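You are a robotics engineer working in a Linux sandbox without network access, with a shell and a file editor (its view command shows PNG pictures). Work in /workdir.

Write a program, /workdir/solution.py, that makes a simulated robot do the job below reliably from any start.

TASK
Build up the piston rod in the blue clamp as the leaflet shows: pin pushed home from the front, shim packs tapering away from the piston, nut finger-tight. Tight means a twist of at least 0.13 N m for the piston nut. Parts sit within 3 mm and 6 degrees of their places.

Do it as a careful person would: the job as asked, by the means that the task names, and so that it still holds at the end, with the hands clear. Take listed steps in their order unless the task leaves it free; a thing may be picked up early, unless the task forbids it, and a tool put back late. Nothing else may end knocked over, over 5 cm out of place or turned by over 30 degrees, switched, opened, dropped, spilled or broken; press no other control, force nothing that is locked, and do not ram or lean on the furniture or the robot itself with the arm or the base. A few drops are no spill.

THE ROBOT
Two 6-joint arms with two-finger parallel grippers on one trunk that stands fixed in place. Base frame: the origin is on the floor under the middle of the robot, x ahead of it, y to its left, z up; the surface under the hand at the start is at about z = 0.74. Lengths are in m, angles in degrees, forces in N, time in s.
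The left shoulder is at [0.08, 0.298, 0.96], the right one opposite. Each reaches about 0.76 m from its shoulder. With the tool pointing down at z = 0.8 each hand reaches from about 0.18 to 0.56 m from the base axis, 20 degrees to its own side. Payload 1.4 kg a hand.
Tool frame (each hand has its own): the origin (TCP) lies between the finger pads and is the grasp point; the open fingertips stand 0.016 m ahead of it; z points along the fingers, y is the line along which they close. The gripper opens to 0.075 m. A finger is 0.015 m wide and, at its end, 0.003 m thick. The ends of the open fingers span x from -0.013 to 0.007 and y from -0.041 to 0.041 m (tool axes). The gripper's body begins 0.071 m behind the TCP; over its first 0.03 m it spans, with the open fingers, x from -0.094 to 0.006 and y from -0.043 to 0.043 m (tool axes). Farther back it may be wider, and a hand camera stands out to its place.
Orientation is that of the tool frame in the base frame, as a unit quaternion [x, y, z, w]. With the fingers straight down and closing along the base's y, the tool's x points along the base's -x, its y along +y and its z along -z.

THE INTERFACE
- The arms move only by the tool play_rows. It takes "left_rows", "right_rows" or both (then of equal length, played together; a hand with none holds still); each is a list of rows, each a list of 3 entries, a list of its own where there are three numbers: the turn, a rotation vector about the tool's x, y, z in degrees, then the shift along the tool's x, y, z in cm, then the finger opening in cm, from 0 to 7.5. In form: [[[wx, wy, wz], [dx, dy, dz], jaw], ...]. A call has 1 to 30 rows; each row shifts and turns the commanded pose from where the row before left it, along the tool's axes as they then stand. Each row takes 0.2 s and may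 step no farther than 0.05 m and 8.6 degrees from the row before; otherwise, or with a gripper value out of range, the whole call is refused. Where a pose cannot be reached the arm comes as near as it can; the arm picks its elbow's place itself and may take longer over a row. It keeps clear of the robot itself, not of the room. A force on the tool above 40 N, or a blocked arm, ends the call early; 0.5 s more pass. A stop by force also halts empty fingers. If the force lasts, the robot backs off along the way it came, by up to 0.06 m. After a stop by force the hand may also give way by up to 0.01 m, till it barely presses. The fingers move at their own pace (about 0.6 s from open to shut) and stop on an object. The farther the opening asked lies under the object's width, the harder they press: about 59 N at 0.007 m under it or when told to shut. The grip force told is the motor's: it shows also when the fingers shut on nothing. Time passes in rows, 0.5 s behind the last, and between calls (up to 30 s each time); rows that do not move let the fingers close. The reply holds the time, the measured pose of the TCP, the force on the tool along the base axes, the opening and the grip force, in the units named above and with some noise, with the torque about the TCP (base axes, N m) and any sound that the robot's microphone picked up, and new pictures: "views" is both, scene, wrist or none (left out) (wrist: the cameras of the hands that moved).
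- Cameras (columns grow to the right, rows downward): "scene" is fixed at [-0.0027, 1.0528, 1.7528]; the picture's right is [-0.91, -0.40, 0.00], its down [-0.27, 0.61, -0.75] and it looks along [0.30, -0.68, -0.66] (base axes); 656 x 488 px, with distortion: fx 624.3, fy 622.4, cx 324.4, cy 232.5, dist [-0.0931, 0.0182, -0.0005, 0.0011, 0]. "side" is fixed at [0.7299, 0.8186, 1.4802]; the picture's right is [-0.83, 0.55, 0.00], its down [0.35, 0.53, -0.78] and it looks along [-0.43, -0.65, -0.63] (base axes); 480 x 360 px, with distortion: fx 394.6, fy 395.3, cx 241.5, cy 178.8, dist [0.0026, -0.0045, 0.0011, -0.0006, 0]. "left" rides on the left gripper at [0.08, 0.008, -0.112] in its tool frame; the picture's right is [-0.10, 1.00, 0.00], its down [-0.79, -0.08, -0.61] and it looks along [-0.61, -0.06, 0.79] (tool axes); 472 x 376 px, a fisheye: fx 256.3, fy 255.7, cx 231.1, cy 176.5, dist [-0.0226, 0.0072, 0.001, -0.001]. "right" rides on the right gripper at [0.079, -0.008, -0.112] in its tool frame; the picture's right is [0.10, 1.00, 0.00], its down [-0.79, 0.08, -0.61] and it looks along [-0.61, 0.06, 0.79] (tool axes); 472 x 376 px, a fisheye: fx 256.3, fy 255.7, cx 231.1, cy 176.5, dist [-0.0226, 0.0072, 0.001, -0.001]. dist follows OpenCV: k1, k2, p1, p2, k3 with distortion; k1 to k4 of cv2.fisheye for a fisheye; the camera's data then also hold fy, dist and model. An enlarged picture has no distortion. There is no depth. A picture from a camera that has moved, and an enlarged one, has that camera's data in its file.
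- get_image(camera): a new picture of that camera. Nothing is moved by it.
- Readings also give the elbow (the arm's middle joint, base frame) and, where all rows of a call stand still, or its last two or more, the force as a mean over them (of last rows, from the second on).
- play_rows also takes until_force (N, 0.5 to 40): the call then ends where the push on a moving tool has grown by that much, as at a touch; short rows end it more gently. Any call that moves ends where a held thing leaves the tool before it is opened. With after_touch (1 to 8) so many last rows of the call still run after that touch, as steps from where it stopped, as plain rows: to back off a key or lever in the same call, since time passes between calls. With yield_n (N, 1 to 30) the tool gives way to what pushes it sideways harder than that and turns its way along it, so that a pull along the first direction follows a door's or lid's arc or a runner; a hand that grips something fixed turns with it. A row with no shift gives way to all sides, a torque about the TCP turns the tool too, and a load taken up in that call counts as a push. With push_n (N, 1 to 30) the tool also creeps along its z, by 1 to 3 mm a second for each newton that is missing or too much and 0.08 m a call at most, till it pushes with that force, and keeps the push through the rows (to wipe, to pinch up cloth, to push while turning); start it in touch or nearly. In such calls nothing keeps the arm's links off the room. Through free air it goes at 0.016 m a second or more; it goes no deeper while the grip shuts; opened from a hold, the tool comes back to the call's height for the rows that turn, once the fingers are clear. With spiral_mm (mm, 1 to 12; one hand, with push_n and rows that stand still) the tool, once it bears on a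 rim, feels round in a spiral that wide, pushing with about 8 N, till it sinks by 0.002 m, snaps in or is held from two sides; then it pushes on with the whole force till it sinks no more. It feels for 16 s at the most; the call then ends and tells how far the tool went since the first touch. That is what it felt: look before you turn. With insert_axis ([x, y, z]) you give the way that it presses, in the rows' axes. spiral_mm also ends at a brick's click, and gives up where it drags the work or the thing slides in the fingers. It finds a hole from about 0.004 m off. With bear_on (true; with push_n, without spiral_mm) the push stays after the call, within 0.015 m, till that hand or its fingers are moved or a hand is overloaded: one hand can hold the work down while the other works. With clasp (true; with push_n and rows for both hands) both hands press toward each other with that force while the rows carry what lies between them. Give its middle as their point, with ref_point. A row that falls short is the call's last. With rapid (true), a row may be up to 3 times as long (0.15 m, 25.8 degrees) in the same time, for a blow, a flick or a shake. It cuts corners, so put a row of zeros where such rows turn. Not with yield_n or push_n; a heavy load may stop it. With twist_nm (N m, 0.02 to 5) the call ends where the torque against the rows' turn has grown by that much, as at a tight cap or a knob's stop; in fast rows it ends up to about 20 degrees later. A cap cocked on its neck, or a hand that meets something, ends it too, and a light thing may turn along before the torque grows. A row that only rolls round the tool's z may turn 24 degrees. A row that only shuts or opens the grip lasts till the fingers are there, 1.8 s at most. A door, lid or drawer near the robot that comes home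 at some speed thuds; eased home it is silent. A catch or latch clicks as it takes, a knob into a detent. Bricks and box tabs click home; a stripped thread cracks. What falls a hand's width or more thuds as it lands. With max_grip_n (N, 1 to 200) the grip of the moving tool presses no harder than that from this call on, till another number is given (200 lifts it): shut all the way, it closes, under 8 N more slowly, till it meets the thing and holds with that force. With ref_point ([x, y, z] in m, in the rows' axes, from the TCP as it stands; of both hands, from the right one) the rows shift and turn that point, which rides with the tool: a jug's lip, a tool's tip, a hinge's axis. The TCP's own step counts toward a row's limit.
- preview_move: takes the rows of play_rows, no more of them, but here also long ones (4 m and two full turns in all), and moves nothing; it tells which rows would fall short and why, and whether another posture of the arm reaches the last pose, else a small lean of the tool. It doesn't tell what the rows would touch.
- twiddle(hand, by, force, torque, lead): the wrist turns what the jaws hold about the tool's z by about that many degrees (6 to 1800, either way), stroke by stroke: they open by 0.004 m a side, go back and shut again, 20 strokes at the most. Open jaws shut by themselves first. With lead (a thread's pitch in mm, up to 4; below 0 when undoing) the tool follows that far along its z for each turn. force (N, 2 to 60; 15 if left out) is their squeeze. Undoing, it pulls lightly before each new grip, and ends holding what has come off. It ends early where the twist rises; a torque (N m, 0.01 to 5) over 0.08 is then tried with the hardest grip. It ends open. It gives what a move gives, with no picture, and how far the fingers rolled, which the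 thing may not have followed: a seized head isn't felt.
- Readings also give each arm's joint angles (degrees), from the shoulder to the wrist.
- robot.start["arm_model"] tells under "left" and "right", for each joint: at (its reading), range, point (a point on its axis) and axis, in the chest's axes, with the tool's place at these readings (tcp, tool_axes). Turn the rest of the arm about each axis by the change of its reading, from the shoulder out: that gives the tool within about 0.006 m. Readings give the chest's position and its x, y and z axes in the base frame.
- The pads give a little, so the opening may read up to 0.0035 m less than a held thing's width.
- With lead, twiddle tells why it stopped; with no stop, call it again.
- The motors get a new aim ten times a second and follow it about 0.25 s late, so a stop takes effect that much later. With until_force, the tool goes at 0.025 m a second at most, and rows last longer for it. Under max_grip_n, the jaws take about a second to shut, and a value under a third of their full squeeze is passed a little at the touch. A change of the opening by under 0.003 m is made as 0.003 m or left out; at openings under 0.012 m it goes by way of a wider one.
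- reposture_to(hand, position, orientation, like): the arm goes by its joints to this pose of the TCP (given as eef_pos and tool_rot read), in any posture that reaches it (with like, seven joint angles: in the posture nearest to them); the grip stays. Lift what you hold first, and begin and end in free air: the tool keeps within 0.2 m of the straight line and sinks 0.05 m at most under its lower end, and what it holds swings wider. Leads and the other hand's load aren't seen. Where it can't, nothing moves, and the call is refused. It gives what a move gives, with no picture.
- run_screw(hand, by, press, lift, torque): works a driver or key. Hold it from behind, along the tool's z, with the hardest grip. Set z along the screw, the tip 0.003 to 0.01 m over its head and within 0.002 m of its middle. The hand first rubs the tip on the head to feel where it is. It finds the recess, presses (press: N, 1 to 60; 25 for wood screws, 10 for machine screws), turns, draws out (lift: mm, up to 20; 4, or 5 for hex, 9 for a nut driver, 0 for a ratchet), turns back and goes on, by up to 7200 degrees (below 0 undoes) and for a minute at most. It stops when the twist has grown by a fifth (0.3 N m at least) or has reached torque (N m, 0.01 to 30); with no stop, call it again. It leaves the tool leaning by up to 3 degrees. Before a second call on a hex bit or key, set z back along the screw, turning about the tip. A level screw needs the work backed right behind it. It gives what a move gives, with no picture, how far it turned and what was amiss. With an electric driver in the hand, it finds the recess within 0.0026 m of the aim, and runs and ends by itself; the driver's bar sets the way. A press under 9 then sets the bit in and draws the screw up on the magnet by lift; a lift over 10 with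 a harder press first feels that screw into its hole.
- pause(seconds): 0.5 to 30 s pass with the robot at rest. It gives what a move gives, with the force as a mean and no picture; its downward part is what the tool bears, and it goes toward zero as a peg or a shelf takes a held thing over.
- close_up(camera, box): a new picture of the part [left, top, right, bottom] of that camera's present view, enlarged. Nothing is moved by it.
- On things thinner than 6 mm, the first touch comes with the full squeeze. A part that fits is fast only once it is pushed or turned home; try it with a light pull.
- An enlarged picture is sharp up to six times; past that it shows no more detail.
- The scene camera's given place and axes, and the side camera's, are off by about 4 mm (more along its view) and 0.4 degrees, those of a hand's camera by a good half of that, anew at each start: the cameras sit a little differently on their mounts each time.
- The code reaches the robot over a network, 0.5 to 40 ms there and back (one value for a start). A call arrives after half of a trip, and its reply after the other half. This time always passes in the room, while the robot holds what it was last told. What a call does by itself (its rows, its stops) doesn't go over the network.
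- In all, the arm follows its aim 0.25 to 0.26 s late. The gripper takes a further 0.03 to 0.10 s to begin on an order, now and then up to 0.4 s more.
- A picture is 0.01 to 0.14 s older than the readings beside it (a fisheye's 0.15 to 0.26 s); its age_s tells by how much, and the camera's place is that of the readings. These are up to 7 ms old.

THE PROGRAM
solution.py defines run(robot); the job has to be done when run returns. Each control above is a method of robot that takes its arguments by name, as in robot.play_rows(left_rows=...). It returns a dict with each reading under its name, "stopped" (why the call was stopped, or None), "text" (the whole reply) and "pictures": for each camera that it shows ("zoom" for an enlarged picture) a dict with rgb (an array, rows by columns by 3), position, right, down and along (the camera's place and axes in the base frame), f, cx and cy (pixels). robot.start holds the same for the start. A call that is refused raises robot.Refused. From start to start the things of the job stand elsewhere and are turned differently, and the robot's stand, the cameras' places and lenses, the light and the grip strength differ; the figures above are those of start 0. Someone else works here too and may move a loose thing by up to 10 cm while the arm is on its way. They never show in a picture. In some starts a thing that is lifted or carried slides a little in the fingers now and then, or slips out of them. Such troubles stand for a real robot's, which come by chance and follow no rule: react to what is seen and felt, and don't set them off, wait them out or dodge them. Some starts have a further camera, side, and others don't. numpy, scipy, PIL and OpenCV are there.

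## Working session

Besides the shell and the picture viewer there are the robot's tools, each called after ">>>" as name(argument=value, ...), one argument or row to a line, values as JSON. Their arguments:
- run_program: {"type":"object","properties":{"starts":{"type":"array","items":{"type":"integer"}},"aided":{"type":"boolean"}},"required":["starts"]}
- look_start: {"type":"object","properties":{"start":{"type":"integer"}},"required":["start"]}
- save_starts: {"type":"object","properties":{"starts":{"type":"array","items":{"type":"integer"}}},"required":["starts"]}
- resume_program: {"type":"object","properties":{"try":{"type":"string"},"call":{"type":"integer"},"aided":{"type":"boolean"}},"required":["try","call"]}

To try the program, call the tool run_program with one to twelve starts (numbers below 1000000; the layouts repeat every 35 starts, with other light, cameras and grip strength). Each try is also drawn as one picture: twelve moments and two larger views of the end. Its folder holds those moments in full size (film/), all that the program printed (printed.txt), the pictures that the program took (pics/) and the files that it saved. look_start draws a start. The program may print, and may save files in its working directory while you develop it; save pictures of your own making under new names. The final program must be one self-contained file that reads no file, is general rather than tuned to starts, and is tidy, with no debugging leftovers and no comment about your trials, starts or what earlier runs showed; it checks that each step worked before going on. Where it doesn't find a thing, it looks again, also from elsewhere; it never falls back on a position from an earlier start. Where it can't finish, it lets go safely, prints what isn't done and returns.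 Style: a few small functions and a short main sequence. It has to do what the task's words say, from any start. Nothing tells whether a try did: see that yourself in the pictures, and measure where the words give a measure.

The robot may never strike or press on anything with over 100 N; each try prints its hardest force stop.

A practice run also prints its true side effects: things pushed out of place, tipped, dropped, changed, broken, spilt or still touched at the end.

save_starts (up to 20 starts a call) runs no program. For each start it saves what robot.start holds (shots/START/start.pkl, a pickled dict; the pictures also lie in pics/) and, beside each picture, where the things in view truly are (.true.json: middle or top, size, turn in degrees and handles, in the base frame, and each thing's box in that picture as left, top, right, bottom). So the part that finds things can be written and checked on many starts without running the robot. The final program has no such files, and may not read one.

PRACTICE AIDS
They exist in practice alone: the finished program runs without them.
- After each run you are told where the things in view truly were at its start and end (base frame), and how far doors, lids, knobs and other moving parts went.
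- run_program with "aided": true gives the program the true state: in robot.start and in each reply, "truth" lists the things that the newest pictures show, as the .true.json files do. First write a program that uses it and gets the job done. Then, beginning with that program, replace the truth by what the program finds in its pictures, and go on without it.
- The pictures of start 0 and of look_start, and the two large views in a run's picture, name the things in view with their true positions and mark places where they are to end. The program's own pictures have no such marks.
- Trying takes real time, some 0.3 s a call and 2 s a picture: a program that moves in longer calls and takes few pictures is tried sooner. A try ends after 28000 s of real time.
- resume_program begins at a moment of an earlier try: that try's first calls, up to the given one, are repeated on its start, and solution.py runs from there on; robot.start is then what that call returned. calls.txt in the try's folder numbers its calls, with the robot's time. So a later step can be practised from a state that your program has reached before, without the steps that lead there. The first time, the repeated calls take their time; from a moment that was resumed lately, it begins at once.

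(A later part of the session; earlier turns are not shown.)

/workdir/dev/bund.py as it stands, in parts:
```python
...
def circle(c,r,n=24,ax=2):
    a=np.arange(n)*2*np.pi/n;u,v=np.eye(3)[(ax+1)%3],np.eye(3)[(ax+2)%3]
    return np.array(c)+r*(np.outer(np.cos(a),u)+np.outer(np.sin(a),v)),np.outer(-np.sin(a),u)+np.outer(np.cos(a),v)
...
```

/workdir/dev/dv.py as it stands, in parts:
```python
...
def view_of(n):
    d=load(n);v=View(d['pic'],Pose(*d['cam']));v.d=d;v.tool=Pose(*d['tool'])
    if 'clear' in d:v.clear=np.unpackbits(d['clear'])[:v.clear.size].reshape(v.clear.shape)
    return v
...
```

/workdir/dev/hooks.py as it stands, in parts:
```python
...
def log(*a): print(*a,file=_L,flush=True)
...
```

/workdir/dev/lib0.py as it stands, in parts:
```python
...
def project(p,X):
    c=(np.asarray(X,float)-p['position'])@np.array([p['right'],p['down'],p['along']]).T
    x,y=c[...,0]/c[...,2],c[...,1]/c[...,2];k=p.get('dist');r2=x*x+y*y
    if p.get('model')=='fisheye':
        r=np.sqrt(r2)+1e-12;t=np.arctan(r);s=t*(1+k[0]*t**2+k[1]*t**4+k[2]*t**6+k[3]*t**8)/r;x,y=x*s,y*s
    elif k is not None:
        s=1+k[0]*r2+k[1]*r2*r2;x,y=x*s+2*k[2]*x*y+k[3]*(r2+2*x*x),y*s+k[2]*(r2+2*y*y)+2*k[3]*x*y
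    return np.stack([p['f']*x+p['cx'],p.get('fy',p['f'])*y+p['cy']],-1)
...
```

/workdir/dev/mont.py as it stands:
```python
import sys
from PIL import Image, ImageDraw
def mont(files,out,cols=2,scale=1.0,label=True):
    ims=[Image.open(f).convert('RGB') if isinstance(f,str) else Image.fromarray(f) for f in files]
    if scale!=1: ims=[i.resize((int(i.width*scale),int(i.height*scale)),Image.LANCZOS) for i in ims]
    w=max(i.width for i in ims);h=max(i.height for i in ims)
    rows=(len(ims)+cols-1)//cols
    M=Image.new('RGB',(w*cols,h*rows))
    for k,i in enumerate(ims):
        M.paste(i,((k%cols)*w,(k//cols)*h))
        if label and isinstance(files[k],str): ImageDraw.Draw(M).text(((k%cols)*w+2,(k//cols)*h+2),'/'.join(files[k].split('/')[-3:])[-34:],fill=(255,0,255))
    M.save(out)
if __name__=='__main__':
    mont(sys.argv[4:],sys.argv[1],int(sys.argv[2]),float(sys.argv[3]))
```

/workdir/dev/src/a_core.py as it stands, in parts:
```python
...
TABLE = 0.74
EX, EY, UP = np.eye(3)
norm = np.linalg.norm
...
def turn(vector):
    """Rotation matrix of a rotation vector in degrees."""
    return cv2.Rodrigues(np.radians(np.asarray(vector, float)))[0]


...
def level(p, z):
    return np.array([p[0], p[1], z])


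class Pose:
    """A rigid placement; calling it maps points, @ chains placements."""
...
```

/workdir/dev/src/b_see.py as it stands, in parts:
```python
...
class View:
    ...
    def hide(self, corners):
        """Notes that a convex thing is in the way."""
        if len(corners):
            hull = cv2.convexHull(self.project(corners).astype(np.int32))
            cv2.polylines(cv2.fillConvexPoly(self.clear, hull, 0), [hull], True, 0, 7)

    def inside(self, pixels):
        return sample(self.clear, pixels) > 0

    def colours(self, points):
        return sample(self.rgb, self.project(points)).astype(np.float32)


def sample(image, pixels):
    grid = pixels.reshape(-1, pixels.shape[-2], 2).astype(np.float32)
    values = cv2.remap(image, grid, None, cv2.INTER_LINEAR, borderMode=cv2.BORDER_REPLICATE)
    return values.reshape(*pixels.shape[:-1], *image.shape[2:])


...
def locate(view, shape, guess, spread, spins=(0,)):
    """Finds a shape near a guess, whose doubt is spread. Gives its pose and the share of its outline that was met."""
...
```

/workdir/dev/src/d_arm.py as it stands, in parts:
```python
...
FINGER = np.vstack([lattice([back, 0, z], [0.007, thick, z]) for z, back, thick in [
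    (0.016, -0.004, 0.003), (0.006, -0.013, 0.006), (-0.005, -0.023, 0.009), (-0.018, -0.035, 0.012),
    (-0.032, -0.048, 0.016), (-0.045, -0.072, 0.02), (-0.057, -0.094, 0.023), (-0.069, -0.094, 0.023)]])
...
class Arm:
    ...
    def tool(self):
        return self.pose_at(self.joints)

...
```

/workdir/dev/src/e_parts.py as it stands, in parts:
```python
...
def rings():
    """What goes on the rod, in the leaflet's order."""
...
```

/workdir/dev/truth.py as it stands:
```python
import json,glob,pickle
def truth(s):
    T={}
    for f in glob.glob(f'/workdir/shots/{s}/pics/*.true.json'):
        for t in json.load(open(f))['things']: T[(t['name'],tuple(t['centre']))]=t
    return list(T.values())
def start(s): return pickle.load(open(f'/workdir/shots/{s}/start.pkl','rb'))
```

View /workdir/tmp/a.jpg

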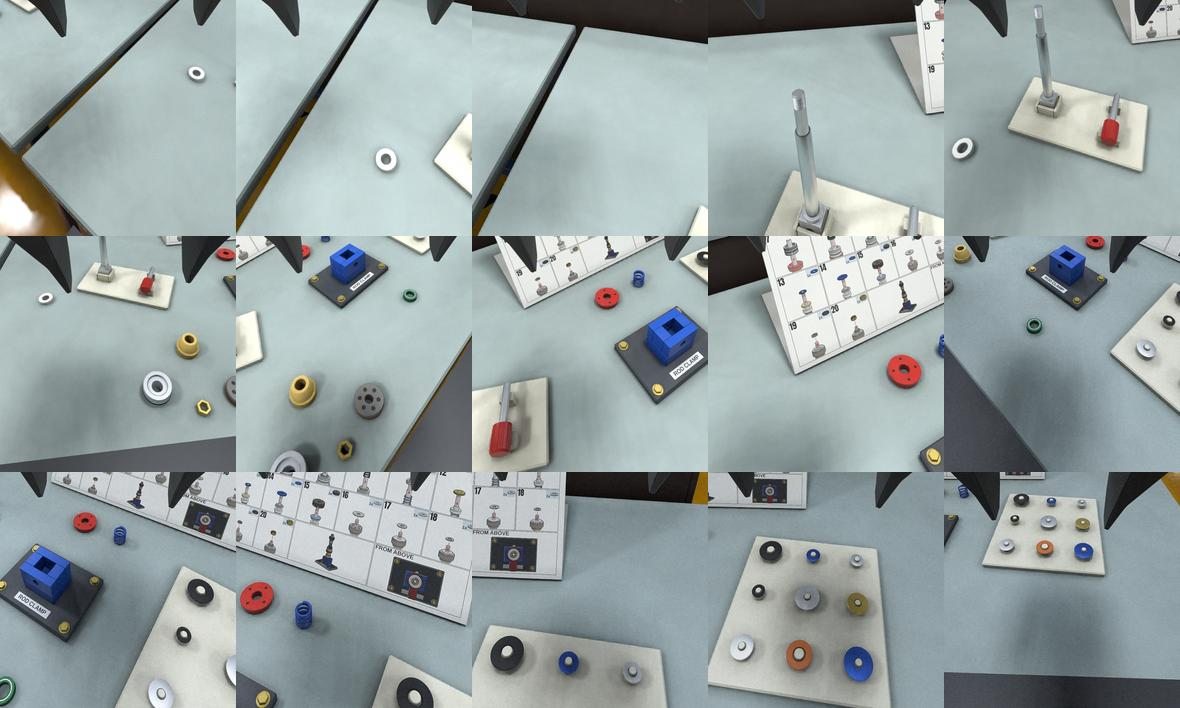

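View /workdir/tmp/b.jpg

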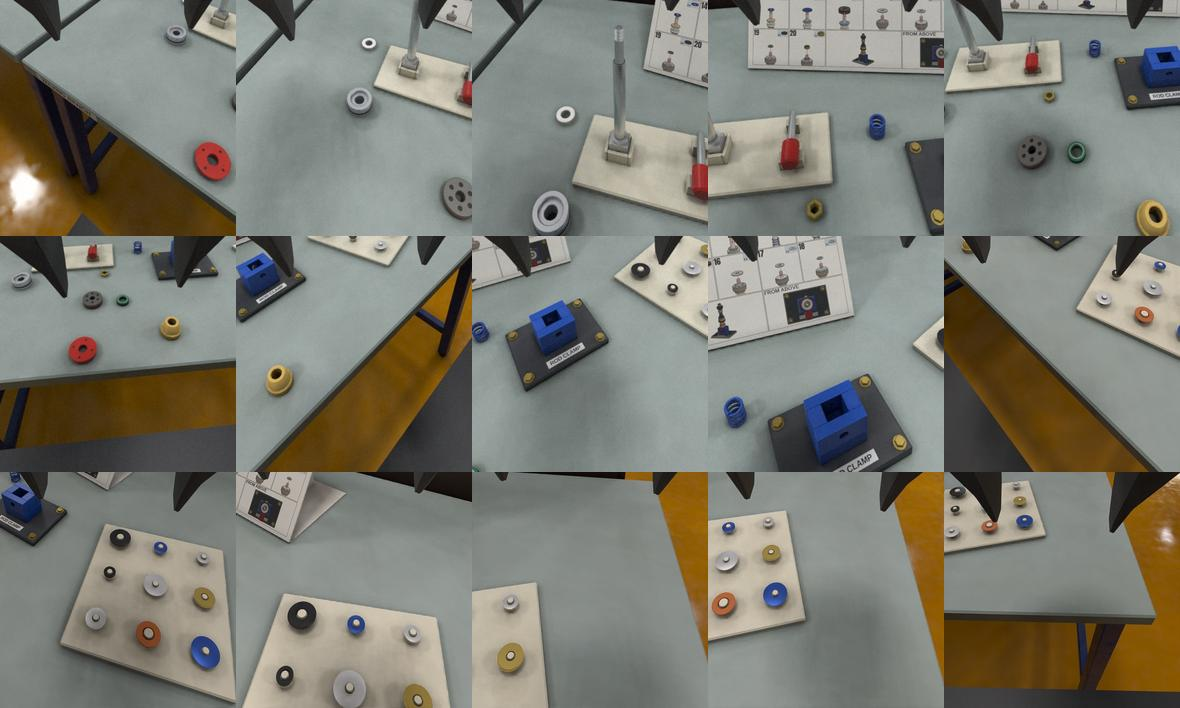

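```bash
cd /workdir/dev; cat > t_tiles.py <<'E'
from dv import *
from truth import *
N={'bump washer':'bump washer','bump rubber':'bump rubber','end cover':'end cover','seal head':'seal head','rod seal':'rod seal','seal keeper':'seal keeper','spring':'top-out spring','spring collar':'spring collar','stop plate':'stop plate','small blue shims':'small shim pack','piston':'banded piston','medium silver shims':'medium shim pack','rod':'eyed piston rod','pin':'clamp pin'}
def places(s):
    T=truth(s%35);tr=lambda n:[t for t in T if t['name']==n][0]
    P={k:Pose(level(tr(v)['centre'],tr(v)['foot_top_z'][0]),turn(UP*(tr(v)['yaw']+90))) for k,v in N.items()}
    P['pin']=P['pin']@Pose([-.009,0,.011])
    o=P['bump washer'].p;u=(P['medium silver shims'].p-o)/2;w=P['small blue shims'].p-o
    for k,(i,j) in {'small black washer':(1,0),'large silver shims':(1,1),'small silver shims':(0,2),'large blue shims':(2,2)}.items():P[k]=Pose(o+u*i+w*j)
    return P
def tiles_of(d):
    V=[]
    for f in sorted(glob.glob(f'/workdir/runs/{d}/*_tile.pkl')):
        v=view_of(f);fg=FINGER[FINGER[:,2]>-.05]+EY*v.d['w']/2
        for c in (fg,fg*[1,-1,1]):v.hide(v.tool(c))
        v.target=v.d['point'];v.arm=v.d['arm'];v.name=f.split('/')[-1][:3];V.append(v)
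    return V
SETS=[(f'028_start{s}',s) for s in (5,21,30,2,14,16,20)]+[('010_start0',0)]
if __name__=='__main__':
    out=[]
    for d,s in SETS:
        V=tiles_of(d);P=places(s)
        tab={a:np.median(np.vstack([v.rgb[::8,::8].reshape(-1,3) for v in V if v.arm==a]),0) for a in('left','right')};print(s,tab)
        for part in rings():
            for v in V:
                g=Pose(P[part.name].p)
                if norm((g.p-v.target)[:2])>.15 or not v.inside(v.project(g(circle(UP*0,part.radius+.01)[:,:3]))).all():continue
                t=time.time();pose,sh=locate(v,part.shape,g,[.7,.7,8,.008,.008,.003],part.spins);t=time.time()-t
                r={'bump rubber':.0097,'spring':.0098,'seal head':.017}.get(part.name,(part.radius+(.008 if part.name in('bump washer','end cover','rod seal','seal keeper','spring collar') else .0055))/2)
                c=v.colours(pose(circle(UP*part.height,r)[:,:3]))
                out.append((s,part.name,v.name,sh,pose.p,pose.p-g.p,c.mean(0),tab[v.arm],t))
    pickle.dump(out,open('/workdir/tmp/cols.pk','wb'))
    for part in rings():
        o=[x for x in out if x[1]==part.name];sh=np.array([x[3] for x in o]);g=[x for x in o if x[3]>.6]
        c=np.sqrt(np.array([x[6] for x in g])+4)/np.sqrt(np.array([x[7] for x in g])+4);raw=np.log(np.array([x[6] for x in g])+10);rel=raw-np.log(np.array([x[7] for x in g])+10)
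        f=lambda l:np.c_[l.mean(1),l[:,0]-l[:,1],l[:,2]-l[:,1]]
        print('%-20s'%part.name,len(o),'share',np.percentile(sh,[0,20,50]).round(2),'rgb',np.median([x[6] for x in g],0).round(),'rel',f(rel).mean(0).round(2),f(rel).std(0).round(2),'raw sd',f(raw).std(0).round(2),'t %.2f'%np.mean([x[8] for x in o]))
E
python3 t_tiles.py
```

```text
5 {'left': array([173., 189., 187.]), 'right': array([143., 158., 162.])}
21 {'left': array([172., 197., 208.]), 'right': array([140., 163., 175.])}
30 {'left': array([135., 143., 140.]), 'right': array([132., 133., 127.])}
2 {'left': array([165., 173., 179.]), 'right': array([160., 167., 171.])}
14 {'left': array([132., 148., 158.]), 'right': array([132., 147., 158.])}
16 {'left': array([151., 167., 179.]), 'right': array([163., 181., 193.])}
20 {'left': array([122., 125., 119.]), 'right': array([164., 174., 170.])}
0 {'left': array([153., 172., 184.]), 'right': array([154., 169., 176.])}
bump washer          13 share [0.82 0.84 0.86] rgb [45. 48. 55.] rel [-1.02  0.05  0.06] [0.11 0.01 0.01] raw sd [0.14 0.04 0.04] t 0.09
bump rubber          11 share [0.93 0.95 0.98] rgb [211. 181. 120.] rel [ 0.02  0.21 -0.47] [0.08 0.01 0.03] raw sd [0.17 0.03 0.06] t 0.12
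end cover            15 share [0.88 0.94 0.96] rgb [178.  64.  64.] rel [-0.54  1.01 -0.04] [0.14 0.12 0.03] raw sd [0.17 0.12 0.06] t 0.11
seal head            10 share [0.48 0.79 0.85] rgb [180. 183. 198.] rel [0.19 0.05 0.03] [0.07 0.02 0.03] raw sd [0.17 0.03 0.04] t 0.14
rod seal             13 share [0.86 0.93 0.94] rgb [102. 137. 130.] rel [-0.23 -0.17 -0.1 ] [0.08 0.03 0.01] raw sd [0.14 0.03 0.04] t 0.08
seal keeper          13 share [0.79 0.83 0.89] rgb [182. 110.  67.] rel [-0.39  0.57 -0.43] [0.13 0.02 0.03] raw sd [0.18 0.04 0.05] t 0.09
spring               14 share [0.61 0.7  0.75] rgb [ 83. 104. 157.] rel [-0.34 -0.15  0.39] [0.16 0.06 0.1 ] raw sd [0.24 0.06 0.11] t 0.57
spring collar        11 share [0.69 0.82 0.84] rgb [234. 236. 244.] rel [ 0.34  0.08 -0.02] [0.1  0.02 0.03] raw sd [0.14 0.02 0.02] t 0.09
stop plate           11 share [0.8  0.85 0.86] rgb [160. 146.  86.] rel [-0.25  0.17 -0.55] [0.12 0.01 0.01] raw sd [0.16 0.04 0.04] t 0.08
small blue shims     15 share [0.74 0.9  0.93] rgb [ 48.  79. 166.] rel [-0.55 -0.32  0.63] [0.09 0.04 0.03] raw sd [0.15 0.04 0.04] t 0.07
large blue shims     12 share [0.96 0.96 0.98] rgb [ 52.  85. 183.] rel [-0.49 -0.34  0.64] [0.16 0.01 0.03] raw sd [0.18 0.03 0.05] t 0.08
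piston               11 share [0.73 0.78 0.83] rgb [ 90.  94. 102.] rel [-0.5   0.06  0.01] [0.11 0.01 0.01] raw sd [0.18 0.03 0.05] t 0.10
large silver shims   12 share [0.89 0.96 0.99] rgb [181. 196. 217.] rel [0.14 0.04 0.04] [0.12 0.01 0.01] raw sd [0.16 0.03 0.03] t 0.08
medium silver shims  13 share [0.92 0.95 0.98] rgb [189. 198. 210.] rel [0.2  0.04 0.03] [0.12 0.01 0.01] raw sd [0.14 0.04 0.03] t 0.08
small silver shims   15 share [0.89 0.92 0.94] rgb [169. 181. 202.] rel [0.14 0.03 0.04] [0.08 0.01 0.01] raw sd [0.11 0.03 0.03] t 0.07
small black washer   12 share [0.55 0.63 0.79] rgb [48. 49. 52.] rel [-1.08  0.05  0.04] [0.12 0.01 0.01] raw sd [0.16 0.04 0.04] t 0.07
```

```bash
cd /workdir/dev; cat > t_mos.py <<'E'
from t_tiles import *
def mosaic(V,step=.003):
    X,Y=np.meshgrid(np.arange(.9,.12,-step),np.arange(.72,-.52,-step),indexing='ij');P=np.dstack([X,Y,X*0+TABLE])
    best=np.full(X.shape,9.);im=np.zeros(X.shape+(3,),np.uint8)
    for v in V:
        px=v.project(P);d=np.where(v.inside(px),norm(P-v.target,axis=2),9);m=d<best;best[m]=d[m];im[m]=sample(v.rgb,px)[m]
    return im
if __name__=='__main__':
    ims=[]
    for d,s in SETS[:7]+SETS[7:]:
        im=mosaic(tiles_of(d));cv2.putText(im,str(s),(5,25),0,.9,(255,0,255),2);ims.append(im)
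    mont(ims,'/workdir/tmp/a.jpg',3,1)
E
python3 t_mos.py
```

```text
(no output)
```

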